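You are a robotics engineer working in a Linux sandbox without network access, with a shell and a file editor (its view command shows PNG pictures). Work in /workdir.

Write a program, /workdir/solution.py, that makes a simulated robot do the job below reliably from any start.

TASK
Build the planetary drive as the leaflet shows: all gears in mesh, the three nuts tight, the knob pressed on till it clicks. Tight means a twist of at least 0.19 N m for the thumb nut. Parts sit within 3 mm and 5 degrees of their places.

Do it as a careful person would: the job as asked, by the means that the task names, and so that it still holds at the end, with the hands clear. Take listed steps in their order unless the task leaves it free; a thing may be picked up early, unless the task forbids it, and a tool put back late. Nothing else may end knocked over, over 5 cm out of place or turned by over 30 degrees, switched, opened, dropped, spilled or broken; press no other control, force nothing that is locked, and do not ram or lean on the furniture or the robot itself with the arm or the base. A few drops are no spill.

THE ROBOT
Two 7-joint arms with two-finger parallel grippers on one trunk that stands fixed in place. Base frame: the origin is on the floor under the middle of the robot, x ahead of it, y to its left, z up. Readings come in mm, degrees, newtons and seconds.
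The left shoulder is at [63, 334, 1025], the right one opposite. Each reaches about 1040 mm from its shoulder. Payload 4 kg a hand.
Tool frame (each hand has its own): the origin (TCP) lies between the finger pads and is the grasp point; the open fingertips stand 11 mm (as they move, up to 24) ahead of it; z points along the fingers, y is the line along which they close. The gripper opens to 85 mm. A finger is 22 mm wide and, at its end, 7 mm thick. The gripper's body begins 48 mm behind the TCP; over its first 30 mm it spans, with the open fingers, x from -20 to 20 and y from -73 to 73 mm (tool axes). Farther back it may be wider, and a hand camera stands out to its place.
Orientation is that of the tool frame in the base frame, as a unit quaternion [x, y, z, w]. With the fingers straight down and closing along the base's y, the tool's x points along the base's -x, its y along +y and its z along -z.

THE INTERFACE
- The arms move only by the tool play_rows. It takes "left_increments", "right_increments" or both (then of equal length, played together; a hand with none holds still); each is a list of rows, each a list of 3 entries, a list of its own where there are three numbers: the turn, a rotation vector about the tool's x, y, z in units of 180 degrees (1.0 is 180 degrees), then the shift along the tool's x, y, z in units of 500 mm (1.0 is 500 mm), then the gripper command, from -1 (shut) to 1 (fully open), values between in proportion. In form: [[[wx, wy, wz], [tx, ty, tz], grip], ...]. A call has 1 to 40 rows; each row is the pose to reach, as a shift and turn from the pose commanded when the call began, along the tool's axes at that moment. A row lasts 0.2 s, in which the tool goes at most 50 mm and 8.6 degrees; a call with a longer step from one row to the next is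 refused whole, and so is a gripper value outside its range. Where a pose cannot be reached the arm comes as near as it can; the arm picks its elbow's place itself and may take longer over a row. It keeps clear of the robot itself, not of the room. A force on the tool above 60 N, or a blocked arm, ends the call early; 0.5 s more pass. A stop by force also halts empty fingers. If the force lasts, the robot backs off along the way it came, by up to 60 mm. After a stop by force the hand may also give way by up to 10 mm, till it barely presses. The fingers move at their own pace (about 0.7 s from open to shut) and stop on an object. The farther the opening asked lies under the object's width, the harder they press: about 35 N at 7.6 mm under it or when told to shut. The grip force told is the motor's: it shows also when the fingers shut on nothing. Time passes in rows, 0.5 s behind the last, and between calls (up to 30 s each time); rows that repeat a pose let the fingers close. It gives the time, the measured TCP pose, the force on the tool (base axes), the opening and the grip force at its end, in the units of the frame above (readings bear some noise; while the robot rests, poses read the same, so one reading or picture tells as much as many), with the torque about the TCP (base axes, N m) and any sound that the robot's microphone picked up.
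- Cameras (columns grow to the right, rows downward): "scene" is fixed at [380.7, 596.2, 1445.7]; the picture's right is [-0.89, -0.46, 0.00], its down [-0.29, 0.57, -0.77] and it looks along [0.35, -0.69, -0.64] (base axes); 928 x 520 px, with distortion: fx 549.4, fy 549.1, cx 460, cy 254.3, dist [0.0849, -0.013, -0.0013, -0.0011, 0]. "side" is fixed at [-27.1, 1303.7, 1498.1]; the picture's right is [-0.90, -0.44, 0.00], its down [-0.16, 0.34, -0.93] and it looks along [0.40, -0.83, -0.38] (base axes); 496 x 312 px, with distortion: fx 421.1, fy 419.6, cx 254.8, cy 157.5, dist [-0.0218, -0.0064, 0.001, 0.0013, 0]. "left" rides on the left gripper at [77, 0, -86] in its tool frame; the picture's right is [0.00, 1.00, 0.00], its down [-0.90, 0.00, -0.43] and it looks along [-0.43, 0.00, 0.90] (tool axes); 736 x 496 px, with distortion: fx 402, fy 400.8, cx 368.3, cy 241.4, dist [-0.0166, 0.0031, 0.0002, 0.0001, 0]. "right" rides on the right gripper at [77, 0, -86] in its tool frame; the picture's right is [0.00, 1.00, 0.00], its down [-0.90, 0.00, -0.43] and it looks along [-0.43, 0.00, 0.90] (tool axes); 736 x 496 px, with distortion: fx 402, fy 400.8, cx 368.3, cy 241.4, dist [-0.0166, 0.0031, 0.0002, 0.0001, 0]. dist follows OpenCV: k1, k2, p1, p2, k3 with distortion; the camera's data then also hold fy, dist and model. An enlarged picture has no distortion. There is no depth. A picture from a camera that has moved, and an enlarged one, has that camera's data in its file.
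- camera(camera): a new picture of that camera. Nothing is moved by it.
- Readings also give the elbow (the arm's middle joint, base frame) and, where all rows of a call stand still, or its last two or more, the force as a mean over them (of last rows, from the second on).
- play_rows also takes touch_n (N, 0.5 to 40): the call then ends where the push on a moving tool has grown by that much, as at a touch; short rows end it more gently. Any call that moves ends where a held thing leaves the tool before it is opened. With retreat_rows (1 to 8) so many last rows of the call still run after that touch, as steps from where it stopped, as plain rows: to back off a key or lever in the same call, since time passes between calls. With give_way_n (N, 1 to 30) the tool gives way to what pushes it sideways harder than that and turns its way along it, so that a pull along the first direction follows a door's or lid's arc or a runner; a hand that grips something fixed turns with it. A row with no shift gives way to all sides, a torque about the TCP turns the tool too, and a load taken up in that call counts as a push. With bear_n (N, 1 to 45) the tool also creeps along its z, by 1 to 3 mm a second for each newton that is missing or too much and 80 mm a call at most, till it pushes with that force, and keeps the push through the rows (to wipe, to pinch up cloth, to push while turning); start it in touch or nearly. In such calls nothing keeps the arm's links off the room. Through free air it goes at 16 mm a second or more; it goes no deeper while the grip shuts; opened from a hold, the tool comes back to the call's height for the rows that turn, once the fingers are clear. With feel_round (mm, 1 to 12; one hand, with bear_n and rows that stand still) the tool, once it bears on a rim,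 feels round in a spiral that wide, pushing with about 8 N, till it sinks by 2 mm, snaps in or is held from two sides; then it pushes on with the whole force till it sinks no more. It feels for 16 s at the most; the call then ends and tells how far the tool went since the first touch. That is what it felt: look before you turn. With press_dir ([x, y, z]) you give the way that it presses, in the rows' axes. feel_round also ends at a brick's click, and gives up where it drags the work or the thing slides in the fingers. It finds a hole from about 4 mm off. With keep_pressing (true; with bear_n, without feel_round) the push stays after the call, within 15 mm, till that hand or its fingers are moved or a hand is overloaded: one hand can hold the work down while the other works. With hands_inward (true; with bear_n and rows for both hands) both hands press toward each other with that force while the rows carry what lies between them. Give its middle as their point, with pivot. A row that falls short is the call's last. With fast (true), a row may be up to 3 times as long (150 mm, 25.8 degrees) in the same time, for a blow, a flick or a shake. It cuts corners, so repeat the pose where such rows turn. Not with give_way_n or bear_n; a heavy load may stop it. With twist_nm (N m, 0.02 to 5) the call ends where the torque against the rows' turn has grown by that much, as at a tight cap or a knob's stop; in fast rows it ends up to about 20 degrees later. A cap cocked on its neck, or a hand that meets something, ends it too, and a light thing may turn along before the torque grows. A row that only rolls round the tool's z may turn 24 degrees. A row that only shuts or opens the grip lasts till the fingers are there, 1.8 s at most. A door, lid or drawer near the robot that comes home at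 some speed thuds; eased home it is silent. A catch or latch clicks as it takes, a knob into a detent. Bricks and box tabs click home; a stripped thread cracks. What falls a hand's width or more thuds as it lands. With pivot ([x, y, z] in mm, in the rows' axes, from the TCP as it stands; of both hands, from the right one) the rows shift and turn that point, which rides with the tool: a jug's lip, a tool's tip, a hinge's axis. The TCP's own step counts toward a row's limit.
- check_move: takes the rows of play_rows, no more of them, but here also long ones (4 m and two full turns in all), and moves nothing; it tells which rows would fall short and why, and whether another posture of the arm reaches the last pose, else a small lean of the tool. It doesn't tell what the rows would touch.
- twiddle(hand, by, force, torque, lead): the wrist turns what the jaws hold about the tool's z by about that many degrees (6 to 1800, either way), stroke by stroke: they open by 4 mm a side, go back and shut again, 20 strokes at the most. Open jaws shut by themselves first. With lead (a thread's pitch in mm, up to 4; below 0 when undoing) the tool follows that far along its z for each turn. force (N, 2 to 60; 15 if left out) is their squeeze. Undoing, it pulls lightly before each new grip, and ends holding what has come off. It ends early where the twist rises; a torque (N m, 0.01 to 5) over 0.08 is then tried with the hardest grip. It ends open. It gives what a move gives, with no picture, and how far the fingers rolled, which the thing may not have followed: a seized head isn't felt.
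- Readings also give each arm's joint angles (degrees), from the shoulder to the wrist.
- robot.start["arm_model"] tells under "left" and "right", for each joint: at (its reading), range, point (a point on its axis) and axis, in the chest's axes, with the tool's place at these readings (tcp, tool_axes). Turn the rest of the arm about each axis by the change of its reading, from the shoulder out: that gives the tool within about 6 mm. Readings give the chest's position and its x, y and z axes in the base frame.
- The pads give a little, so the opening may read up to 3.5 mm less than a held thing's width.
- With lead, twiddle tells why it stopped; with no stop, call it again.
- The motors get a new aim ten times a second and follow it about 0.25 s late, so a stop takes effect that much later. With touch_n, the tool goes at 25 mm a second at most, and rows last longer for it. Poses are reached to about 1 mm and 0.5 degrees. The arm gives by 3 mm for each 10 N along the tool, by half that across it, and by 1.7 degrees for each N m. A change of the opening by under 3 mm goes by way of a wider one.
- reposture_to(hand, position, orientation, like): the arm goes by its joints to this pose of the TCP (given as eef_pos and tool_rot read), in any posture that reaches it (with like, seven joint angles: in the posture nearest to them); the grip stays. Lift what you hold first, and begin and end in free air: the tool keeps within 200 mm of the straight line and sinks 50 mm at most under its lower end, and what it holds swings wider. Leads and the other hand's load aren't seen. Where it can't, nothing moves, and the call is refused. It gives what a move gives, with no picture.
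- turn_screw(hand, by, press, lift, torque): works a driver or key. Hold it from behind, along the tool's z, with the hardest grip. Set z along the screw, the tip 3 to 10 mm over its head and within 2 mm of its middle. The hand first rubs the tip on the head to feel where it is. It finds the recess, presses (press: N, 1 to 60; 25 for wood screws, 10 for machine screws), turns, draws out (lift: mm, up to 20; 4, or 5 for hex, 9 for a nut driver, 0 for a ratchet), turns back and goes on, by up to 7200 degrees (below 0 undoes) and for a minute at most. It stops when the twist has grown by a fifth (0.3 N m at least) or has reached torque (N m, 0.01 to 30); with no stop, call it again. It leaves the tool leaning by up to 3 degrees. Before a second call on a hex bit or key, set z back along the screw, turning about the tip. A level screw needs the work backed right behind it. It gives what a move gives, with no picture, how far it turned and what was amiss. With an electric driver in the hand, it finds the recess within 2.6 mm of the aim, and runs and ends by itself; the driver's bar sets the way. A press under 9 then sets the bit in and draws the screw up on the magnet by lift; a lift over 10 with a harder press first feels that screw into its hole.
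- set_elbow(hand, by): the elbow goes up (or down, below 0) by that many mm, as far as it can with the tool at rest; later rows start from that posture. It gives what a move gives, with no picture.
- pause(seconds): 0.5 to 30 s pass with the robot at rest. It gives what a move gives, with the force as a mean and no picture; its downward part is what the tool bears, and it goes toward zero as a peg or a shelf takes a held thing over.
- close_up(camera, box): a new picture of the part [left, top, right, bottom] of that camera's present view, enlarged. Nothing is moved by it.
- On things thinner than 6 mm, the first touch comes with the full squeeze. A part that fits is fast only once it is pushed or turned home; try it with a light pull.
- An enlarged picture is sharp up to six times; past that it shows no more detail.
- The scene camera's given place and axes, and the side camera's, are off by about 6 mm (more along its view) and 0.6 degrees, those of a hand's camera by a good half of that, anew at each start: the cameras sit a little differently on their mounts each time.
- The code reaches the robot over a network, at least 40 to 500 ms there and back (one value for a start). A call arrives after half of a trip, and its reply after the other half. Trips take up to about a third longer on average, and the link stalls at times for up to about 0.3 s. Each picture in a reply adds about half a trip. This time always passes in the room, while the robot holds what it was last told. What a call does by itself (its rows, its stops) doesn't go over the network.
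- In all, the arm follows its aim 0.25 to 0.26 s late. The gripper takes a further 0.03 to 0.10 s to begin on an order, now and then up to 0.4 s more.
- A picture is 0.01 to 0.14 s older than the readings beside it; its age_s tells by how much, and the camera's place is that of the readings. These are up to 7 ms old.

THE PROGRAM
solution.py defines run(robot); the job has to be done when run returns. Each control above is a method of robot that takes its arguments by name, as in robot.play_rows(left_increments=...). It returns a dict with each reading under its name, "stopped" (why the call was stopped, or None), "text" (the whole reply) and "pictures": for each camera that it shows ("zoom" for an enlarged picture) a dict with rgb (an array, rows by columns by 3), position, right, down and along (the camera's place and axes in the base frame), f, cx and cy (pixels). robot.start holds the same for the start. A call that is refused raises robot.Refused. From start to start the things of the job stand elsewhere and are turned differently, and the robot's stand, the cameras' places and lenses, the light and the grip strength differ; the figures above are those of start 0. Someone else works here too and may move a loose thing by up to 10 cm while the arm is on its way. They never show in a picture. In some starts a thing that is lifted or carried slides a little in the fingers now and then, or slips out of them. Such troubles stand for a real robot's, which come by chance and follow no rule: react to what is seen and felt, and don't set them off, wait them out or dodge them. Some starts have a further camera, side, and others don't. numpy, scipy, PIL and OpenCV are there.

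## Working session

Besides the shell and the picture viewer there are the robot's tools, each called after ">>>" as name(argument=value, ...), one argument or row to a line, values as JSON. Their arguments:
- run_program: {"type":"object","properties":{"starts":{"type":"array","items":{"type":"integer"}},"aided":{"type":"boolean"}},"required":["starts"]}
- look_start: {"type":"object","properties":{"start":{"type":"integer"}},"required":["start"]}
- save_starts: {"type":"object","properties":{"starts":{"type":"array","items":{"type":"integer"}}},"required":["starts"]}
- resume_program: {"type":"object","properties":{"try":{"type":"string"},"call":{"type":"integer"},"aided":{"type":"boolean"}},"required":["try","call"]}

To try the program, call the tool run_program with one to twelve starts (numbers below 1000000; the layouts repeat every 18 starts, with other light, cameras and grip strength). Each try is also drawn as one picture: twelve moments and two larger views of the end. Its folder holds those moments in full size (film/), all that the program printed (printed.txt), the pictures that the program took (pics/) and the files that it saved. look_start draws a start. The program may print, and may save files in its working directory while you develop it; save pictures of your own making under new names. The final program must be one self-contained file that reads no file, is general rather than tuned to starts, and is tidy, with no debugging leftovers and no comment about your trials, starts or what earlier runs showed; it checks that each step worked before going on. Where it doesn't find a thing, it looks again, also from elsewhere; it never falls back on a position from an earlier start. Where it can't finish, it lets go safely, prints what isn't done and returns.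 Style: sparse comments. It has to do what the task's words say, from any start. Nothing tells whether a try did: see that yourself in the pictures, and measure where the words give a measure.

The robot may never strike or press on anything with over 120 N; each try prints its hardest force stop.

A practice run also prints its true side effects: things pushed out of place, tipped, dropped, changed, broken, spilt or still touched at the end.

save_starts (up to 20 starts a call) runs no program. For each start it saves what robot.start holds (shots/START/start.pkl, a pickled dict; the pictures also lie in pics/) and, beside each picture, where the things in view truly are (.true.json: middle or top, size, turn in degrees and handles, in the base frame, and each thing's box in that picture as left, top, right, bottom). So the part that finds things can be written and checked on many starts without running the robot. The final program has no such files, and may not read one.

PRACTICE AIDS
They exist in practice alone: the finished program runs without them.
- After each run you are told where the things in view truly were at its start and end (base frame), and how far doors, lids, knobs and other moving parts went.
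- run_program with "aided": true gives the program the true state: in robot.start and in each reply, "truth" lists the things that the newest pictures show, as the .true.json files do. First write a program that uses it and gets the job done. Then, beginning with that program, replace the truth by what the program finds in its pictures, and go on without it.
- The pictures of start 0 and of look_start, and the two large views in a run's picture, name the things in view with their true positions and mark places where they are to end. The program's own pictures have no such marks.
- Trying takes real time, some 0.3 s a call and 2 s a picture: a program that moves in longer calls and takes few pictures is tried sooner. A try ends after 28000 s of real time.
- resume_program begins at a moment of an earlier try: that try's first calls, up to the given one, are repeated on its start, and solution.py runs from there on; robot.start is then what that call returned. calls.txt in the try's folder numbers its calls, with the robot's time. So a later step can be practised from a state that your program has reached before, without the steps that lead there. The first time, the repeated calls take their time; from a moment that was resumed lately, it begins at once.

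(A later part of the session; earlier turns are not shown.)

```bash
cd /workdir && ls && wc -l src/*.py && cat build.sh && cat tmp/t10.py
```

```text
build.sh
dev
pics
runs
shots
solution.py
src
start0
tmp
  109 src/a_geometry.py
  121 src/b_shapes.py
  210 src/c_vision.py
  131 src/d_room.py
   65 src/d_zlocate.py
  351 src/e_arm.py
  289 src/f_survey.py
  262 src/g_grasp.py
  427 src/h_job.py
 1965 total
cd /workdir; cat src/*.py "$@" > solution.py; python3 -m pyflakes solution.py 2>/dev/null; python3 -c "import solution" && wc -l solution.py
exec(open('/workdir/dev/common.py').read())
ref={}
for d in glob.glob('/workdir/runs/0[12]*/states.txt'):
    S=eval(open(d).readline()); ref[int(d.split('start')[1].split('/')[0])%18]=PP(S['bench'])
F=[(int(f.split('/')[3]),f) for f in glob.glob('/workdir/shots/*/pics/000_scene.png')]+[(int(f.split('start')[1].split('/')[0]),f) for f in glob.glob('/workdir/runs/02[34]*/pics/001_scene.png')]
E=[]
for n,f in sorted(F,key=lambda a:(a[0]%18,a[0])):
    r=Room(); pic=pickle.load(open(f'/workdir/shots/{n}/start.pkl','rb'))['pictures']['scene'] if 'shots' in f else loadpic(f)
    try: r.sketch(View(pic))
    except Exception as e: print(n,'FAIL',repr(e)); continue
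    b=ref.get(n%18,Pose(np.array([516,-528 if n%18!=15 else -478,740.])))
    e=np.r_[b.local(r.bench.p),wrap(r.bench.yaw-b.yaw),r.depth-524]; E.append(e)
    if (abs(e)>[25,40,22,2.5,30]).any(): print(n,n%18,e.round())
print(len(E),np.mean(E,0),np.std(E,0))
```

```bash
cd /workdir && cat src/d_room.py src/d_zlocate.py
```

```text
# ---------------------------------------------------------------- obstacles

def signed(*gaps):
    """Distance to a solid, from the gaps to its faces."""
    return np.sqrt(sum(np.maximum(g, 0) ** 2 for g in gaps)) + np.minimum(np.maximum.reduce(gaps), 0)


@dataclass(eq=False)
class Box:
    pose: Pose
    low: tuple
    high: tuple
    slope: float = 90   # of the face at low x

    def distance(self, points):
        local = self.pose.local(points)
        x, y, z = np.moveaxis(np.maximum(self.low - local, local - self.high), -1, 0)
        if self.slope < 90:
            a = np.radians(self.slope)
            return signed(y, np.maximum.reduce([x, z, (local - self.low) @ [-np.sin(a), 0, np.cos(a)]]))
        return signed(x, y, z)

    def hulls(self):
        local = np.array(list(product(*np.linspace(self.low, self.high, 8).T)))
        local[:, 0] = np.maximum(local[:, 0], self.low[0] + (local[:, 2] - self.low[2]) / np.tan(np.radians(self.slope)))
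        return [self.pose.world(local)]


@dataclass(eq=False)
class Balls:
    centres: np.ndarray
    radii: np.ndarray

    def distance(self, points):
        return np.minimum.reduce([norm(points - c) - r for c, r in zip(self.centres, self.radii)])


@dataclass(eq=False)
class Part:
    shape: Shape
    pose: Pose
    doubt: float = 0
    mounted: bool = False

    @property
    def middle(self):
        return self.pose.at(self.shape.height / 2)

    def distance(self, points):
        local = self.pose.local(points)
        pieces = [(local, self.shape)] + [(local - stud, self.shape.trio) for stud in STUDS if self.shape.trio]
        gaps = []
        for p, shape in pieces:
            r, z = np.hypot(p[..., 0], p[..., 1]), p[..., 2]
            for bore, outer, bottom, top in shape.solids:
                gaps.append(signed(np.maximum(bore - r, r - outer) if bore > 20 else r - outer,
                                   np.maximum(bottom - z, z - top)))
        return np.minimum.reduce(gaps) - self.doubt

    def hides(self, eye, points, margin=0.8):
        start, hit = self.pose.local(points), False
        way = self.pose.local(eye) - start + 1e-9
        closest = -np.sum(start[..., :2] * way[..., :2], -1) / norm(way[..., :2]) ** 2
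        for bore, outer, *ends in self.shape.solids:
            enter, leave = np.sort([(z - start[..., 2]) / way[..., 2] for z in ends], 0).clip(0, 1)
            r = norm(start[..., :2] + np.array([enter, leave, closest.clip(enter, leave)])[..., None] * way[..., :2])
            hit |= (leave > enter) & (r.min(0) < outer + margin) & (r.max(0) > bore - margin)
        return hit

    def hulls(self):
        return [self.pose.world(hull) for hull in self.shape.hulls]

    @property
    def foot(self):
        return np.vstack(self.hulls())[:, 2].min()

    @property
    def top(self):
        return np.vstack(self.hulls())[:, 2].max()


def clearance(obstacles, centres, radii=0):
    """The least gap between the obstacles and the balls along the last but one axis of centres."""
    gaps = np.full(centres.shape[:-2], 100.)
    flat = centres.reshape(-1, 3)
    middle = (flat.min(0) + flat.max(0)) / 2
    spread = norm(flat - middle).max() + np.max(radii)
    for obstacle in obstacles:
        if obstacle.distance(middle) < spread + 100:
            gaps = np.minimum(gaps, (obstacle.distance(centres) - radii).min(-1))
    return gaps


def fingertip(opening):
    """How far the fingertips stand ahead of the TCP."""
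    return np.sqrt(57.15 ** 2 - (opening / 2 - 5.6) ** 2) - 32.8


def hand_balls(opening):
    """Rows of (x, y, z, radius) that cover the hand in the tool frame, with more margin far from the tips."""
    y, tip = opening / 2, fingertip(opening)
    half = [(x, y + dy, tip - 0.3, 0.3) for x in (-10.7, 0, 10.7) for dy in (0.3, 6.7)]
    half += [(x, y + 3.5, tip - dz, 3.7) for x in (-7.5, 0, 7.5) for dz in (3.7, 11, 19, 28)]
    half += [(0, y + 7, tip - dz, 7.5) for dz in (12, 22, 32)]
    half += [(x, y + dy, tip - dz, 11) for x in (-7, 7) for dy, dz in ((8, 44), (23, 50))]
    half += [(0, 42 + y / 2, -45 - y / 3, 19), (0, 56 + y / 5, -64 - y / 3, 19), (0, 16, -68, 27)]
    half += [(-42, 7, -93, 19), (-42, 7, -108, 19), (81, 12, -98, 23), (62, 32, -151, 22), (62, 11, -151, 22)]
    whole = [(0, 0, -115, 46), (0, 0, -160, 46), (0, 0, -210, 48), (0, 0, -260, 56), (0, 0, -310, 64)]
    return np.array(half + [(x, -y, z, r) for x, y, z, r in half] + whole)


@dataclass
class Fingers:
    tool: Pose
    opening: float

    def hides(self, eye, points):
        y, tip = self.opening / 2, fingertip(self.opening)
        blocks = [((-12.5, y - 0.5, tip - 40), (12.5, y + 14, tip + 2)), ((-22, y - 2, -100), (22, y + 36, tip - 35)),
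                  ((-22, y + 10, -100), (22, 80, tip - 55)), ((-22, -1, -100), (22, 45, -46))]
        hit = False
        for mirror in ([1, 1, 1], [1, -1, 1]):
            start = self.tool.local(eye) * mirror
            pace = 1 / (self.tool.local(points) * mirror - start + 1e-9)
            for low, high in blocks:
                a, b = (low - start) * pace, (high - start) * pace
                enter, leave = np.minimum(a, b).max(-1), np.maximum(a, b).min(-1)
                hit |= (enter < leave) & (enter < 1) & (leave > 0)
        return hit


# ---------------------------------------------------------------- how a part lies

SHRINK = 4


def attitudes(shape):
    most = 45 if shape.radius > 30 else 90 if shape.reversible else 180
    return [turn(tilt * toward(bearing)) for tilt in range(0, most + 1, 15)
            for bearing in np.linspace(0, 360, 1 + int(23 * np.sin(np.radians(tilt))), endpoint=False)]


def patch_map(view, shape):
    """For a shrunk picture: +1 where it has the shape's tint, -1 where it has another."""
    vote = 2 * view.tints[shape.tint].astype(np.float32) - view.tints["any"]
    return cv2.resize(vote, tuple(view.size // SHRINK), interpolation=cv2.INTER_AREA)


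def rough_poses(shape, guess, views):
    """Poses near guess that cover the patches of the shape's tint: the upright one, then the best first."""
    guess = Part(shape, guess)
    shifts = np.array(list(product(np.arange(-10, 11), np.arange(-10, 11), (-8, -4, 0, 4, 8))), float)
    maps, found = [patch_map(view, shape) for view in views], []
    for R in attitudes(shape):
        part = Part(shape, Pose(guess.middle - R[:, 2] * shape.height / 2, R))
        part.pose += (guess.foot - part.foot) * Z
        total = 0
        for view, patches in zip(views, maps):
            mask = view.silhouette(part.hulls()[shape is COVER:], SHRINK)
            x, y, w, h = cv2.boundingRect(mask)
            if w:
                response = cv2.matchTemplate(np.pad(patches, 40), mask[y:y + h, x:x + w].astype(np.float32), cv2.TM_CCORR)
                moves = (view.project(part.middle + shifts) - view.project(part.middle)) / SHRINK
                total += sample(response, moves[None] + [x + 40, y + 40])[0] / view.scale(guess.middle) ** 2
        found.append((part.pose + shifts[np.argmax(total)], np.max(total)))
    return [pose for pose, _ in found[:1] + sorted(found[1:], key=second, reverse=True)]


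def best_turn(shape, pose, views, free=FREE):
    """Fits a shape whose turn about its own axis is unknown."""
    if shape.period:
        turns = np.linspace(0, shape.period, 5 if shape.teeth else 24, endpoint=False)
        pose, _ = max((fit(shape, pose.spun(yaw), views, (1.5, 1, 0.6), free) for yaw in turns), key=second)
    return fit(shape, pose, views, (0.8, 0.5, 0.3, 0.2), free)


def shaken(shape, pose, views):
    """The best fit from pose and from poses a little off it."""
    middle = pose.at(shape.height / 2)
    starts = [pose.turned(turn(pose.R @ toward(a) * 110 / shape.radius), middle) for a in range(0, 360, 60)]
    starts += [pose + way * pose.axis for way in (-1.5, 0, 1.5)]
    return max((fit(shape, start, views, (1.2, 0.8, 0.5, 0.3, 0.2)) for start in starts), key=second)


def locate(shape, guess, views):
    """The pose of a part that lies near guess, any way up, and the share of its edges found there."""
    large, fits = shape.radius > 30, []
    for start in [guess] + rough_poses(shape, guess, views)[:20 if shape.period else 80]:
        if large or not shape.teeth:
            start, _ = fit(replace(shape, teeth=0, trio=None), start, views, (5, 3, 1.8, 1.2, 0.8)[0 if large else 2:])
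        fits.append(best_turn(shape, start, views))
        if shape.period and fits[-1][1] > (0.65 if large else 0.5):
            break
    return max((shaken(shape, pose, views) for pose, _ in sorted(fits, key=second)[-4:]), key=second)
```

```bash
cd /workdir && cat src/f_survey.py
```

```text
# ---------------------------------------------------------------- the bench and what lies on it

CELL, WORK_WIDTH = 2, 1020
LEAFLET_SLOPE, LEAFLET_HEIGHT = 60.5, 270


def bench_colour(colours):
    """The bench's colour among samples of chroma: the bluest that is common."""
    counts, *edges = np.histogram2d(colours[:, 0], colours[:, 1], 60, [[-0.6, 0.6]] * 2)
    counts = cv2.GaussianBlur(counts, (0, 0), 1)
    peaks = np.argwhere((counts == cv2.dilate(counts, np.ones((5, 5)))) & (counts >= 0.08 * counts.max()))
    peak = peaks[(peaks[:, 1] - peaks[:, 0]).argmax()]
    return np.median(colours[norm(colours[:, :2] - edges[0][peak] - 0.01) < 0.07], 0)


def disc(radius):
    return cv2.getStructuringElement(cv2.MORPH_ELLIPSE, (2 * int(radius) + 1,) * 2)


def opened(mask, radius):
    return cv2.morphologyEx(mask.astype(np.uint8), cv2.MORPH_OPEN, disc(radius)) > 0


def grown(mask, radius):
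    return cv2.dilate(mask.astype(np.uint8), disc(radius)) > 0


def blobs(mask, least=1):
    """The connected patches of a mask, the largest first."""
    _, labels, stats, _ = cv2.connectedComponentsWithStats(mask.astype(np.uint8))
    return [labels == i + 1 for i in np.argsort(-stats[1:, 4]) if stats[i + 1, 4] >= least]


def grid(frame, low, high, cell):
    u, v = np.meshgrid(*(np.arange(a, b, cell) for a, b in zip(low, high)), indexing="ij")
    return frame.world(np.dstack([u, v, np.zeros_like(u)]))


class Plan:
    """A level seen from above: for each cell and tint, the share of the views that show that tint there."""

    def __init__(self, cells, views, screens=()):
        self.cells, votes = cells, {}
        hulls = [hull for screen in screens for hull in screen.hulls()]
        for view in views:
            pixels = view.project(cells).astype(np.float32)
            free = np.pad(1 - view.silhouette(hulls)[2:-2, 2:-2], 2)
            weight = sample(cv2.erode(free, disc(2)), pixels) * np.maximum(unit(view.pose.p - cells)[..., 2] - 0.6, 0)
            for name, mask in view.tints.items():
                votes[name] = votes.get(name, 0) + weight * sample(mask, pixels)
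        self.share = {name: vote / np.maximum(votes["any"], 1e-3) for name, vote in votes.items()}

    def around(self, share, inner, outer):
        """The mean of share over a ring round each cell."""
        ticks = np.arange(-(outer // CELL), outer // CELL + 1) * CELL
        r = np.hypot(*np.meshgrid(ticks, ticks))
        kernel = (r >= inner) & (r <= outer)
        return cv2.filter2D(share.astype(float), -1, kernel / kernel.sum())

    def peaks(self, response, least, apart, most):
        found = []
        while response.max() > least and len(found) < most:
            spot = self.cells.reshape(-1, 3)[response.argmax()]
            found.append((spot, response.max()))
            response = np.where(norm(self.cells - spot) < apart, 0, response)
        return found

    def candidates(self, shape, free, most):
        """The spots that look most like the shape, and how much."""
        inner, outer = {RING: (64, 75), COVER: (0, 10), SUN: (0, 18), PLANET: (0, 22)}.get(shape, (0, shape.radius))
        return self.peaks(self.around(self.share[shape.tint] * free, inner, outer), 0.5 if shape is SUN else 0.35,
                          1.9 * outer, most)


class Room:
    """The bench's frame has its origin at the front right corner, x toward the back wall and y to the left."""

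    def __init__(self):
        self.parts, self.furniture, self.boards = [], [], []
        self.base = None

    @property
    def level(self):
        return self.bench.p[2]

    @property
    def open_air(self):
        return self.bench.world([0, 450, 250])

    @property
    def fixtures(self):
        far = 3000
        top, back_wall = Box(self.bench, (-3, -far, -far), (far, far, 0)), Box(self.bench, (self.depth, -far, -far), (far,) * 3)
        side_wall, doorway = Box(self.bench, (-far,) * 3, (far, -2, far)), Box(self.bench, (-far,) * 3, (-45, 35, far))
        trunk = Box(Pose(np.zeros(3)), (-100, -420, 0), (130, 420, 900))
        return [top, back_wall, side_wall, doorway, trunk] + self.furniture + self.boards

    def floor(self, points):
        points = points * [1, 1, 0] + (self.level + 4) * Z
        return self.level + BOARD_HEIGHT * (clearance(self.boards, points[..., None, :]) < 0)

    def screened(self, views, part):
        """The views without the places where other parts hide this one."""
        others = [other for other in self.parts if other is not part and not other.doubt
                  and (other is not self.base or part.middle[2] < other.pose.p[2])]
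        return [view.behind([other for other in others if other.distance(
            np.linspace(part.middle, view.pose.p, 30)).min() < part.shape.radius + 8]) for view in views]

    def drop_doubles(self, part):
        """Forgets the other guesses at the place where the part has been measured."""
        for other in list(self.parts):
            least = other.shape.radius if other.shape is part.shape else min(other.shape.radius / 2, 6)
            if other is not part and not other.mounted and part.distance(other.middle) < min(least, 9):
                self.parts.remove(other)

    def measure_base(self, views):
        """Measures the base where it was; False if it isn't there. Cover and nuts tell what they hide: height and turn."""
        guess, free, nuts = self.base.pose, UPRIGHT, {}
        for part in self.parts:
            if part.mounted and part.shape in (COVER, NUT):
                pose, score = fit(part.shape, part.pose, self.screened(views, part), free=UPRIGHT)
                if part.shape is COVER:
                    guess, free = guess + (score > 0.55) * (pose.p - guess.at(COVER_SEAT)) * Z, FLAT
                elif score > 0.45 and norm((guess.world(STUDS) - pose.p)[:, :2]).min() < 5:
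                    nuts[part] = pose
        screened = self.screened(views, self.base)
        pose, score = fit(BASE, guess, screened, (3, 2, 1.2, 0.7, 0.4, 0.25), free)
        if nuts:
            studs = (pose if score > FAIR else guess).world(STUDS)
            for nut in nuts.values():
                studs[norm(studs - nut.p).argmin(), :2] = nut.p[:2]
            middle = studs.mean(0)
            pose = Pose(middle, guess.R).spun(wrap(heading(studs - middle) - guess.yaw, BASE.period).mean())
        else:
            pose, score = max((pose, score + 0.08), best_turn(BASE, pose, screened, free), key=second)
            if score < FAIR + 0.05:
                return False
        self.move_base(pose)
        for part, pose in nuts.items():
            part.pose, part.doubt = pose, 0
        return True

    def move_base(self, pose):
        """Notes a new pose of the base and of all that is mounted on it, and the bench's height under it."""
        old, rise = self.base.pose, (pose.p[2] - PLATE_HEIGHT - self.level) * Z
        self.bench += rise
        for box in self.furniture + self.boards:
            box.pose += rise
        for part in self.parts:
            if part.mounted:
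                part.pose = part.pose.turned(turn(wrap(pose.yaw - old.yaw, 120) * Z), old.p) + (pose.p - old.p)

    def cells(self, height):
        return grid(self.bench + height * Z, (-50, -50), (self.depth + 50, WORK_WIDTH), CELL)

    def within(self, points, border):
        x, y, _ = np.moveaxis(self.bench.local(points), -1, 0)
        return (x > border) & (x < self.depth - border) & (y > border)

    def sketch(self, view):
        """A first idea of the bench, from a fixed camera; the ring's size gives its height."""
        colours = view.chroma(1.5)
        reds = blobs(opened(colours[..., 0] - np.median(colours[..., 0]) > 0.75, 1), 300)
        for rim in (view.on_level(np.argwhere(grown(red, 1))[:, ::-1], 0) for red in reds):
            middle, radius = cv2.minEnclosingCircle(rim[:, :2].astype(np.float32))
            if np.mean(norm(rim[:, :2] - middle) < radius / 2) < 0.1:
                break
        else:
            raise Trouble("the ring gear is not in sight")
        width = np.ptp(rim @ unit(np.cross(Z, rim.mean(0) - view.pose.p)))
        ring = view.pose.p + (rim.mean(0) - view.pose.p) * 2 * RING.radius / width - 18 * Z
        cells = grid(Pose(ring), (-900, -900), (900, 900), 4)
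        seen, plan = view.sees(cells), sample(colours, view.project(cells))
        close = seen & (norm(cells - ring) < 300)
        plan -= bench_colour(plan[close])
        blue = opened(seen & (norm(plan[..., :2]) < 0.09) & (plan[..., 2] > -0.7), 1)
        joined = blobs(grown(blue | (seen & (plan[..., 1] < -0.4) & (plan[..., 2] > -0.7)), 1))
        top = max(joined, key=lambda patch: np.sum(patch & close)) & blue
        soft = cv2.GaussianBlur(top.astype(np.float32), (0, 0), 3)
        slope = (np.gradient(soft, axis=0) + 1j * np.gradient(soft, axis=1))[~grown(~seen, 8)]
        votes = [np.sum(abs(slope) * np.exp(-(wrap(np.angle(slope, True) - a, 90) / 3) ** 2)) for a in range(90)]
        R = turn((heading(ring) + wrap(np.argmax(votes) - heading(ring), 90)) * Z)
        spots = cells[top] @ R
        _, row, counts = np.unique(spots[:, 0] // 16, return_inverse=True, return_counts=True)
        low, high = np.percentile(spots[counts[row] > 0.08 * counts.max()], [0.4, 99.6], axis=0)
        self.bench, self.depth = Pose(R @ low, R), high[0] - low[0]
        self.furniture = [Box(self.bench, (0, 0, 0), (self.depth, 3000, 110)),
                          Box(self.bench, (0.57 * self.depth, 0, 0), (self.depth, 3000, 500), LEAFLET_SLOPE)]

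    def find_base(self, views):
        """Finds the drive base; the first time, that also tells the bench's height."""
        plan = Plan(self.cells(PLATE_HEIGHT), views)
        body = plan.share["any"] - plan.share["bench"] - plan.share["wood"] - plan.share["green"]
        response = (plan.around(body, 0, 70) - 0.7 * plan.around(body, 88, 110)) * self.within(plan.cells, 60)
        if self.base:
            response *= norm(plan.cells - self.base.pose.p) < 150
        rises, free = ((0,), FLAT) if self.base else ((-12, 0, 12), UPRIGHT)
        fits = [fit(replace(BASE, trio=None), Pose(spot + rise * Z), views, (14, 9, 6, 4, 2.5, 1.5), free)
                for (spot, _), rise in product(plan.peaks(response, 0.3, 80, 3), rises)]
        pose, score = max(fits, key=second, default=(None, 0))
        if score < 0.3:
            raise Trouble("the drive base is not in sight")
        turns = [pose.spun(heading(pose.p) + yaw) for yaw in range(-60, 60, 6)]
        pose, _ = max((fit(BASE, guess, views, (2.5, 1.5), free) for guess in turns), key=second)
        if self.base:
            self.move_base(pose)
        else:
            self.bench += (pose.p[2] - PLATE_HEIGHT - self.level) * Z
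            self.base = Part(BASE, pose, mounted=True)
            self.parts.append(self.base)

    def footprint(self, spots, height, slope=90):
        (_, _), _, yaw = cv2.minAreaRect(spots[:, :2].astype(np.float32))
        frame = Pose(self.bench.p, turn((self.bench.yaw + wrap(yaw - self.bench.yaw, 90)) * Z))
        local = frame.local(spots)[:, :2]
        return Box(frame, np.r_[local.min(0) - 1, 0], np.r_[local.max(0) + 1, height], slope)

    def furnish(self, views):
        """Measures the bench's edges, the boards, the leaflets and whatever else stands about."""
        plan = Plan(self.cells(2), views)
        spots = plan.cells[opened(plan.share["bench"] > 0.4, 2)]

        def profiles(yaw):
            return [np.histogram(v, np.arange(v.min() - 4, v.max() + 6, CELL)) for v in (spots @ turn(yaw * Z)).T[:2]]

        yaw = max(self.bench.yaw + np.arange(-3.9, 4, 0.2),
                  key=lambda yaw: sum(np.sum(np.diff(counts) ** 2.) for counts, _ in profiles(yaw)))
        xs, ys = (edges[:-1][counts > 0.22 * counts.max()] for counts, edges in profiles(yaw))
        R = turn(yaw * Z)
        self.bench, self.depth = Pose(R @ [xs[0], ys[0], self.level], R), np.ptp(xs)

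        plan = Plan(self.cells(BOARD_HEIGHT), views)
        share, cells = plan.share, plan.cells
        wood = opened((share["wood"] > 0.4) & self.within(cells, 0), 2)
        self.boards = [self.footprint(cells[patch & wood], BOARD_HEIGHT) for patch in blobs(grown(wood, 7), 3000)]
        solid = (share["bench"] < 0.12) & (share["wood"] + share["blue"] + share["red"] < 0.7) & self.within(cells, 4)
        solid = binary_fill_holes(~opened(~solid, 1))
        self.furniture = [Box(self.bench, (0, WORK_WIDTH, 0), (self.depth, 3000, 130)),
                          Box(self.bench, (0.57 * self.depth, WORK_WIDTH, 0), (self.depth, 3000, 500), LEAFLET_SLOPE)]
        for patch in blobs(opened(solid & (self.base.distance(cells) > 4), 8)):
            x, y, _ = self.bench.local(cells[patch]).max(0)
            if share["green"][patch].mean() > 0.4:
                self.furniture.append(self.footprint(cells[patch], 30))
            elif x > self.depth - 70 and patch.sum() * CELL ** 2 > 8000:
                core = opened(patch, 24)
                self.furniture.append(self.footprint(cells[core if core.any() else patch], LEAFLET_HEIGHT, LEAFLET_SLOPE))
            elif y > WORK_WIDTH - 20:
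                self.furniture.append(self.footprint(cells[patch], 130))

    def spot_parts(self, views, near=None):
        """Adds a rough guess for each thing on the bench that looks like a part and isn't known yet."""
        plan = Plan(self.cells(12), views, [part for part in self.parts if part.mounted] + self.furniture[2:])
        cells = plan.cells
        free = self.within(cells, 3) & (clearance(self.furniture, cells[..., None, :] - 11 * Z) > 2)
        if near is not None:
            free &= norm((cells - near)[..., :2]) < 220

        def beside(part):
            gap = norm((cells - part.middle)[..., :2])
            return (gap > part.shape.radius + 3) | (gap < 58) & (part.shape is RING)

        for part in self.parts:
            free &= beside(part)
        for shape, count in KIT.items():
            doubts = [part.doubt for part in self.parts if part.shape is shape]
            if doubts.count(0) == count:
                continue
            missing = max(count - len(doubts), 0)
            spots = plan.candidates(shape, free, 6 if shape is COVER else missing + 1)
            found = [(Pose(np.r_[spot[:2], self.floor(spot)]), likeness) for spot, likeness in spots]
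            if shape is COVER:
                fits = [fit(replace(COVER, trio=None), Pose(np.r_[pose.p[:2], self.level + rise]), views, (4, 2.5, 1.5),
                            UPRIGHT) for pose, _ in found for rise in (0, BOARD_HEIGHT)]
                found = [(pose, score) for pose, score in sorted(fits, key=second)[-1:] if score > 0.35]
            found = [Part(shape, pose, doubt=3.5 - likeness) for pose, likeness in found]
            self.parts += found
            for part in found[:missing]:
                free &= beside(part)

    def spot_on_base(self, views, shape):
        """Adds rough guesses for a part that may have fallen onto the base."""
        mounted = [part for part in self.parts if part.mounted and part is not self.base]
        top = 21 if any(part.shape is COVER for part in mounted) else 8 if len(mounted) > 3 else 0
        alike = [part for part in mounted if part.shape.tint == shape.tint and part.shape is not COVER]
        plan = Plan(self.cells(PLATE_HEIGHT + top + 8), views, alike)
        for spot, likeness in plan.candidates(shape, norm((plan.cells - self.base.pose.p)[..., :2]) < 75 + shape.radius, 2):
            self.parts.append(Part(shape, Pose(spot - 8 * Z), doubt=4.5 - likeness))
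```

```bash
cd /workdir && cat src/h_job.py
```

```text
# ---------------------------------------------------------------- the job

@dataclass(frozen=True, eq=False)
class Step:
    shape: Shape
    place: np.ndarray   # of the part's foot, in the base's frame
    travel: float       # from where it meets its guide down to its seat


STEPS = ([Step(BUSH, stud, 29) for stud in STUDS] + [Step(PLANET, stud, 16) for stud in STUDS]
         + [Step(SUN, 0 * Z, 15), Step(RING, 0 * Z, 15), Step(COVER, COVER_SEAT * Z, 17.8)]
         + [Step(NUT, stud + 21 * Z, 8) for stud in STUDS] + [Step(KNOB, 34.5 * Z, 8.5)])
OVERVIEW = ((100, 130), (400, 120), (230, 200), (100, 400), (100, 650), (400, 760), (150, 860))
ATTEMPTS, FIRST_STROKE = 14, 90
SNUG, TWISTS = 0.16, (0.3, 0.3, 0.27, 0.24, 0.22, 0.22)   # N m; the later twists are for fingers that slip before the first


class Job:
    def __init__(self, robot):
        self.robot, self.room = robot, Room()
        self.arms = left, right = [Hand(robot, side, self.room) for side in ("left", "right")]
        left.other, right.other = right, left
        self.hands = []      # the arms that reach the work
        self.hand = None     # the one at work; it has measured the base
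        self.seated, self.done = {}, []

    # ------------ finding things

    def prepare(self):
        self.room.sketch(View(self.robot.camera(camera="scene")["pictures"]["scene"]))
        middles = {arm: self.room.bench.world([270, y, 30]) for arm, y in zip(self.arms, (530, 410))}
        self.hands = [arm for arm in self.arms if norm(middles[arm] - arm.shoulder) < 900]
        views = {}
        for arm in self.hands:
            arm.other.park()
            views[arm] = arm.calibrate(middles[arm]) + self.overview(arm)
        for measure in (self.room.find_base, self.room.furnish, self.take_stock):
            measure(sum(views.values(), []))
        for arm in self.hands[::-1]:
            self.use(arm)
            close = self.inspect(4)
            arm.mount = refine_mount(arm.mount, BASE, self.room.base.pose, views[arm] + close)
        self.hand = None

    def nearest(self, point):
        return sorted(self.hands, key=lambda arm: norm(arm.shoulder - point) - 70 * (arm is self.hand))

    def overview(self, arm, shift=(0, 0)):
        points = [self.room.bench.world([*np.add(spot, shift), 0]) for spot in OVERVIEW]
        return [arm.overlook(point) for point in points if self.nearest(point)[0] is arm]

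    def take_stock(self, views):
        self.room.parts = [part for part in self.room.parts if part.mounted]
        self.room.spot_parts(views)

    def survey(self):
        """Looks the whole bench over again, from new places."""
        views, self.hand = [], None
        for arm in sorted(self.hands, key=lambda arm: arm.parked):
            arm.other.park()
            for shift in np.outer((-1, 1), 60 * toward(np.random.uniform(0, 180))[:2]):
                views += self.overview(arm, shift)
        self.take_stock(views)
        return views

    def look_round(self, point):
        return [self.hand.overlook(point + 75 * toward(self.room.bench.yaw + a)) for a in (60, 180, 300)]

    def loose(self, shape):
        """The parts of a kind yet to be mounted: first any that lie on the base, then the surest."""
        return sorted((part for part in self.room.parts if part.shape is shape and not part.mounted),
                      key=lambda part: (part.middle[2] < self.room.base.pose.p[2], part.doubt))

    def find(self, shape):
        if not self.loose(shape):
            views = self.survey()
            self.room.spot_on_base(views, shape)
        if not self.loose(shape):
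            raise Trouble(f"no {shape.name} is in sight")
        return self.loose(shape)[0]

    def examine(self, part):
        """Measures a part from close by."""
        views, radius = [], max(part.shape.radius, part.shape.height / 2) + 15
        for count in (1, 2, 3, 4):
            views.append(self.hand.look(part.middle, min(radius, 80), views))
            if count > 1:
                pose, score = locate(part.shape, part.pose, self.room.screened(views, part))
                if score > FAIR and (count > 2 or score > 0.45 and pose.tilt < 20):
                    part.pose, part.doubt = pose.levelled(part.shape.height / 2) if pose.tilt * radius < 80 else pose, 0
                    return self.room.drop_doubles(part)
                if score < 0.35 and count > 2:
                    break
        self.room.parts.remove(part)
        self.room.spot_parts(self.look_round(part.middle), part.middle)
        for again in self.loose(part.shape):
            if again.doubt and norm((again.middle - part.middle)[:2]) < 5:
                self.room.parts.remove(again)
        raise Trouble(f"no {part.shape.name} lies where one seemed to")

    def inspect(self, count=2):
        """Measures the base afresh and gives the views of it."""
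        base = self.room.base
        for _ in range(3):
            views = []
            for _ in range(count):
                views.append(self.hand.look(base.pose.at(15), 82, views, slant=35))
            if self.room.measure_base(views):
                return views
            self.room.find_base(self.look_round(base.pose.p))
        raise Trouble("the drive base can't be measured")

    def use(self, arm):
        if arm is not self.hand:
            arm.other.park()
            self.hand = arm
            self.inspect()

    def base_stayed(self):
        """Whether the base still seems to stand where it was measured."""
        view, shifts = self.hand.picture(), []
        for part in [self.room.base, *self.seated.values()]:
            pose, score = fit(part.shape, part.pose, self.room.screened([view], part), (2, 1.2, 0.7, 0.5), SHIFT)
            if score > 0.5:
                shifts.append(pose.p - part.pose.p)
        return bool(shifts) and norm(np.median(shifts, 0)) < 1.2

    # ------------ setting parts down on the bench

    def free_spots(self, part):
        """Level places with room round them, and their costs."""
        room, radius = self.room, max(part.shape.radius, part.shape.height / 2)
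        spots = grid(room.bench, (radius + 65, 120), (room.depth - 150, 800), 12).reshape(-1, 3)
        floors = room.floor(spots[:, None] + min(radius + 8, 50) * toward(np.arange(0, 360, 45)))
        spots[:, 2] = floors[:, 0]
        things = room.furniture + [other for other in room.parts if other is not part]
        gap = np.min([thing.distance(spots + 5 * Z) for thing in things], 0) - radius
        cost = 60 / np.clip(gap, 1, 90) + np.max([norm(spots - arm.shoulder) for arm in self.hands], 0) / 200
        cost += norm(spots - part.middle) / 400 + np.where((gap < 8) | (np.ptp(floors, axis=1) > 0), np.inf, 0)
        best = []
        while np.isfinite(cost.min()) and len(best) < 5:
            best.append((spots[cost.argmin()], cost.min()))
            cost[norm(spots - spots[cost.argmin()]) < 60] = np.inf
        if not best:
            raise Trouble(f"the bench has no room for the {part.shape.name}")
        return best

    def rests(self, arm, part, tool, spots, standing):
        """Poses in which a part held by tool can be let go, and their costs.

        A small part may lean a little, for it rights itself. A lying one should be easy to stand up."""
        side, poses, extra = unit(-tool.axis * [1, 1, 0]), [], []
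        leaning = [unit(Z + 0.2 * side)] * bool(part.shape.radius < 15 and tool.tilt < 135)
        for i, up in enumerate([Z] + leaning if standing else [side]):
            R = swing(up, Z)
            rest = Part(part.shape, Pose(-R[:, 2] * part.shape.height / 2, R))
            poses += [rest.pose.turned(turn(a * Z), np.zeros(3)) + -rest.foot * Z for a in range(0, 360, SPIN_STEP)]
            extra += [0.5 * i] * (360 // SPIN_STEP)
        places = [pose + spot for spot, _ in spots for pose in poses]
        cost = np.add.outer([cost for _, cost in spots], extra).ravel()
        if not standing:
            p, R = stack(places)
            R = stance(heading(R[:, :, 2]), -25)
            cost += np.minimum(arm.effort(p - 30 * R[:, :, 2], R, 36, arm.obstacles(part), 0), 6)
        return places, cost

    def set_down(self, standing):
        arm, part = self.hand, self.hand.load
        places, cost = self.rests(arm, part, arm.hold.inv(), self.free_spots(part), standing)
        goal = arm.carry(places + [place + 6 * Z for place in places], 45, np.r_[cost, cost + 3]) @ arm.hold.inv()
        arm.move(goal + 14 * Z, shift=15)
        arm.feel(26, 2.5, 1.5)
        arm.release()
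        part.doubt = 1
        arm.withdraw()

    def rearrange(self, part):
        """Leaves a part on a free spot, standing if possible. False if it can't be grasped."""
        spots = self.free_spots(part)
        for standing in (True, False)[:1 + (part.pose.tilt > 30)]:
            def onward(arm, grasp):
                places, cost = self.rests(arm, part, grasp.tool, spots, standing)
                return np.min(cost + arm.costs_to_put(part, grasp.tool, grasp.width, places))

            if self.pick(part, onward, standing):
                self.set_down(standing)
                return True
        return False

    def make_room(self, part):
        """Measures a neighbour of the part more closely, or else moves one away."""
        near = [other for other in self.room.parts
                if other is not part and not other.mounted and other.distance(part.middle) < part.shape.radius + 40]
        for other in sorted(near, key=lambda other: (not other.doubt, other.distance(part.middle))):
            if other.doubt:
                return self.examine(other)
            if self.rearrange(other):
                return
        raise Trouble(f"the fingers have no room at the {part.shape.name}")

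    def pick(self, part, onward, standing=True):
        """Picks a part up with the nearest arm that has a grasp for it. False if none has."""
        for arm in self.nearest(part.middle):
            grasps = arm.choose(part, onward, standing)
            if grasps and arm is not self.hand:
                self.use(arm)
                self.examine(part)
                grasps = arm.choose(part, onward, standing)
            if grasps:
                arm.pick(part, grasps)
                return True
        return False

    # ------------ mounting

    def seat(self, step):
        """Where a part belongs; the sun and the ring are turned to mesh with the planets as they stand."""
        base, spin = self.room.base.pose, 0
        if step.shape in (SUN, RING):
            lag = np.mean([wrap(part.pose.yaw - base.yaw, PLANET.period) / PLANET.period
                           for part in self.seated.values() if part.shape is PLANET])
            spin = (-lag if step.shape is SUN else lag + 0.5) * step.shape.period
        return (base @ Pose(step.place)).spun(spin)

    def sits(self, step, pose):
        seat = self.seat(step)
        off, spin = seat.local(pose.p), wrap(pose.yaw - seat.yaw, step.shape.period or 1e-6)
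        highest = step.travel + 1 if step.shape is NUT else 2
        return pose.tilt < 4 and norm(off[:2]) < 2 and -2 < off[2] < highest and abs(spin) < 4

    def fetch(self, step):
        """Gives a part for this step, held so that it can be mounted unless it is in its place already."""
        for _ in range(6):
            part = self.find(step.shape)
            self.use(self.nearest(part.middle)[0])
            self.examine(part)

            def onward(arm, grasp):
                lean = np.degrees(np.arcsin(grasp.tool.R[2, 0]))
                places, sweep = spins(self.seat(step), step.shape.period), FIRST_STROKE * (step.shape is NUT)
                return arm.costs_to_put(part, grasp.tool, grasp.width, places, sweep).min() + ((lean - 18) / 18) ** 2

            if self.sits(step, part.pose) or part.pose.tilt < 60 and self.pick(part, onward):
                return part
            if not self.rearrange(part):
                self.make_room(part)
        raise Trouble(f"the {step.shape.name} won't lie so that it can be mounted")

    def offer(self, step):
        """Holds the load just over its guide. Gives the tool's pose for the seated part."""
        arm, sweep = self.hand, FIRST_STROKE * (step.shape is NUT)
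        for doubtful in (True, False):
            rise = (SUN.height if len(self.seated) > 6 else STUD.height) + 14 - step.place[2]
            place = arm.carry(spins(self.seat(step), step.shape.period), rise, sweep=sweep)
            if not doubtful or self.base_stayed():
                break
            self.inspect()
        for _ in range(2):
            arm.gauge_load()
            goal = place @ arm.hold.inv()
            arm.move(goal + (step.travel + 3) * Z, shift=5, spin=4)
        return goal

    def slide_on(self, step, goal):
        """Lets the load down to its seat, and jiggles it where it catches. True if it got there."""
        arm = self.hand

        def gap():
            return arm.tcp.p[2] - goal.p[2]

        mouth = goal + (step.travel - 4) * Z
        arm.play(line(arm.aim, mouth, shift=1) + line(mouth, goal + -2 * Z, shift=2), touch_n=4)
        for force, radius in ((5, 1.4), (7, 2.1), (10, 2.8)):
            if gap() > 1:
                arm.play(line(arm.aim, goal + -2 * Z, shift=1.5), touch_n=force if gap() < step.travel - 3 else 4)
            if gap() < 2.5:
                break
            arm.jiggle(goal + gap() * Z, radius)
        return gap() < 2.5 and norm((arm.tcp.p - goal.p)[:2]) < 3

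    def start_nut(self, step, goal):
        """Turns a nut onto its thread. True if it withstands a light pull."""
        arm = self.hand
        arm.play(line(arm.aim, goal, shift=0.8), touch_n=3)
        start = Pose(np.r_[goal.p[:2], arm.tcp.p[2] - 1], goal.R)
        path = helix(start, (goal @ arm.hold).p, FIRST_STROKE)
        arm.play(path + path[-1:], twist_nm=SNUG)
        return not arm.feel(-7, 2.5, 0.7) and arm.holds()

    def press_knob(self, step, goal):
        """Presses the knob onto the shaft. True once it has clicked."""
        arm = self.hand
        arm.heard = ""
        arm.play(line(arm.aim, goal, shift=1), touch_n=3)
        for force in (9, 9, 13, 20):
            arm.play(line(arm.aim, goal + -force / 2 * Z, shift=1), touch_n=force)
            if "snap" in arm.heard or "click" in arm.heard:
                arm.feel(8, 7, 1)
                return True
            arm.jiggle(goal + (arm.tcp.p - goal.p) * Z, 1 + force / 12)
        return False

    def confirm(self, step, part):
        """Checks from two sides that a part sits as it should, and notes how."""
        part.mounted = True
        views = self.room.screened(self.inspect(), part)
        pose, score = fit(step.shape, part.pose, views, free=UPRIGHT)
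        if score < 0.5:
            pose, score = max((pose, score + 0.05), locate(step.shape, part.pose, views), key=second)
        if score < 0.3 or not self.sits(step, pose):
            part.mounted, part.doubt = False, 1
            raise Trouble(f"the {step.shape.name} doesn't sit right")
        part.pose, self.seated[step] = pose, part

    def put_on(self, step):
        arm, part = self.hand, self.hand.load
        insert = {NUT: self.start_nut, KNOB: self.press_knob}.get(step.shape, self.slide_on)
        for _ in range(3):
            if insert(step, self.offer(step)):
                arm.release()
                part.pose = part.pose.levelled()
                return arm.withdraw()
            arm.withdraw()
            self.inspect()
        raise Trouble(f"the {step.shape.name} won't go on")

    def mount(self, step):
        part = self.fetch(step)
        held = self.hand.load
        if held:
            self.put_on(step)
        if not held or step.shape is not KNOB:   # the click is the knob's proof
            self.confirm(step, part)

    def take_nut(self, nut):
        """Brings the fingers round a started nut, so that they can turn it far. Gives that sweep."""
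        options, width = {}, 2 * NUT.radius
        for arm, lean, sweep in product(self.hands, range(0, 49, 8), (150, 120, 90, 60)):
            out, up, cost = side_grips(NUT, NUT.bands[0], lean, True)
            R, best = stance(0, lean), (cost + abs(out - lean / 6) / 20).argmin()
            tool = Pose(out[best] * X + up[best] * Z - fingertip(width) * R[:, 2], R)
            costs = arm.costs_to_put(nut, tool, width + 2, spins(nut.pose), sweep)
            costs += cost[best] + 200 / sweep + lean / 40 + 0.3 * (arm is not self.hand)
            options.setdefault((arm, sweep), []).extend(
                Grasp(spin @ tool, width, width + 9, cost) for spin, cost in zip(spins(Pose(np.zeros(3))), costs))
        arm, sweep = min(options, key=lambda key: min(grasp.cost for grasp in options[key]))
        self.use(arm)
        arm.reach_for(nut, options[arm, sweep], sweep)
        return sweep

    def tighten(self, step):
        """Runs a nut down stroke by stroke and pulls it tight."""
        nut = self.seated[step]
        sweep = self.take_nut(nut)
        arm, seat = self.hand, self.seat(step)
        for _ in range(int((nut.pose.p[2] - seat.p[2] + 2) * 360 / sweep)):
            if arm.stroke(nut, seat, sweep, SNUG):
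                break
        tight = any(arm.stroke(nut, seat, 45, twist, exact=True) for twist in TWISTS)
        arm.withdraw()
        views, seat = self.room.screened(self.inspect(), nut), self.seat(step)
        nut.pose, _ = max((fit(NUT, seat + rise * Z, views, free=UPRIGHT) for rise in range(8)), key=second)
        if not tight or nut.pose.p[2] - seat.p[2] > 2:
            raise Trouble("the thumb nut is not tight")

    # ------------ the whole

    def recover(self):
        """After trouble: gets the hand free and clear, and looks for what it has lost."""
        arm = self.hand
        if arm:
            arm.read(self.robot.pause(seconds=2))
            lost = arm.load if arm.load and not arm.holds() else None
            if lost:
                self.room.parts.remove(lost)
                arm.load = None
            arm.withdraw()
            if arm.load:
                self.set_down(standing=arm.hold.axis[2] < -0.4)
            if lost:
                views = self.look_round(lost.middle * [1, 1, 0] + self.room.level * Z)
                self.room.spot_parts(views, lost.middle)
                if self.room.base.distance(lost.middle) < 80:
                    self.room.spot_on_base(views, lost.shape)
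            self.hand = None

    def carry_out(self, step):
        if step not in self.seated:
            self.mount(step)
        if step.shape is NUT:
            self.tighten(step)
        self.done.append(step)

    def persist(self, task, *args):
        for attempt in range(ATTEMPTS):
            try:
                if attempt:
                    self.recover()
                return task(*args)
            except (Trouble, self.robot.Refused) as trouble:
                print(f"Setback: {trouble}.")
        raise Trouble("too many setbacks")

    def build(self):
        self.persist(self.prepare)
        for step in STEPS:
            self.persist(self.carry_out, step)

    def finish(self):
        """Lets go of anything still held, on whatever is beneath it, and takes the hands clear."""
        for arm in self.hands:
            if arm.load:
                arm.feel(250, 3, 4)
                arm.release()
                arm.withdraw()
            arm.park()


def run(robot):
    job = Job(robot)
    for task in (job.build, job.finish):
        try:
            task()
        except (Trouble, robot.Refused) as trouble:
            print(f"Stopped: {trouble}.")
    left = [step.shape.name for step in STEPS if step not in job.done]
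    print("Not done: " + ", ".join(left) + "." if left else "The planetary drive is built.")
```

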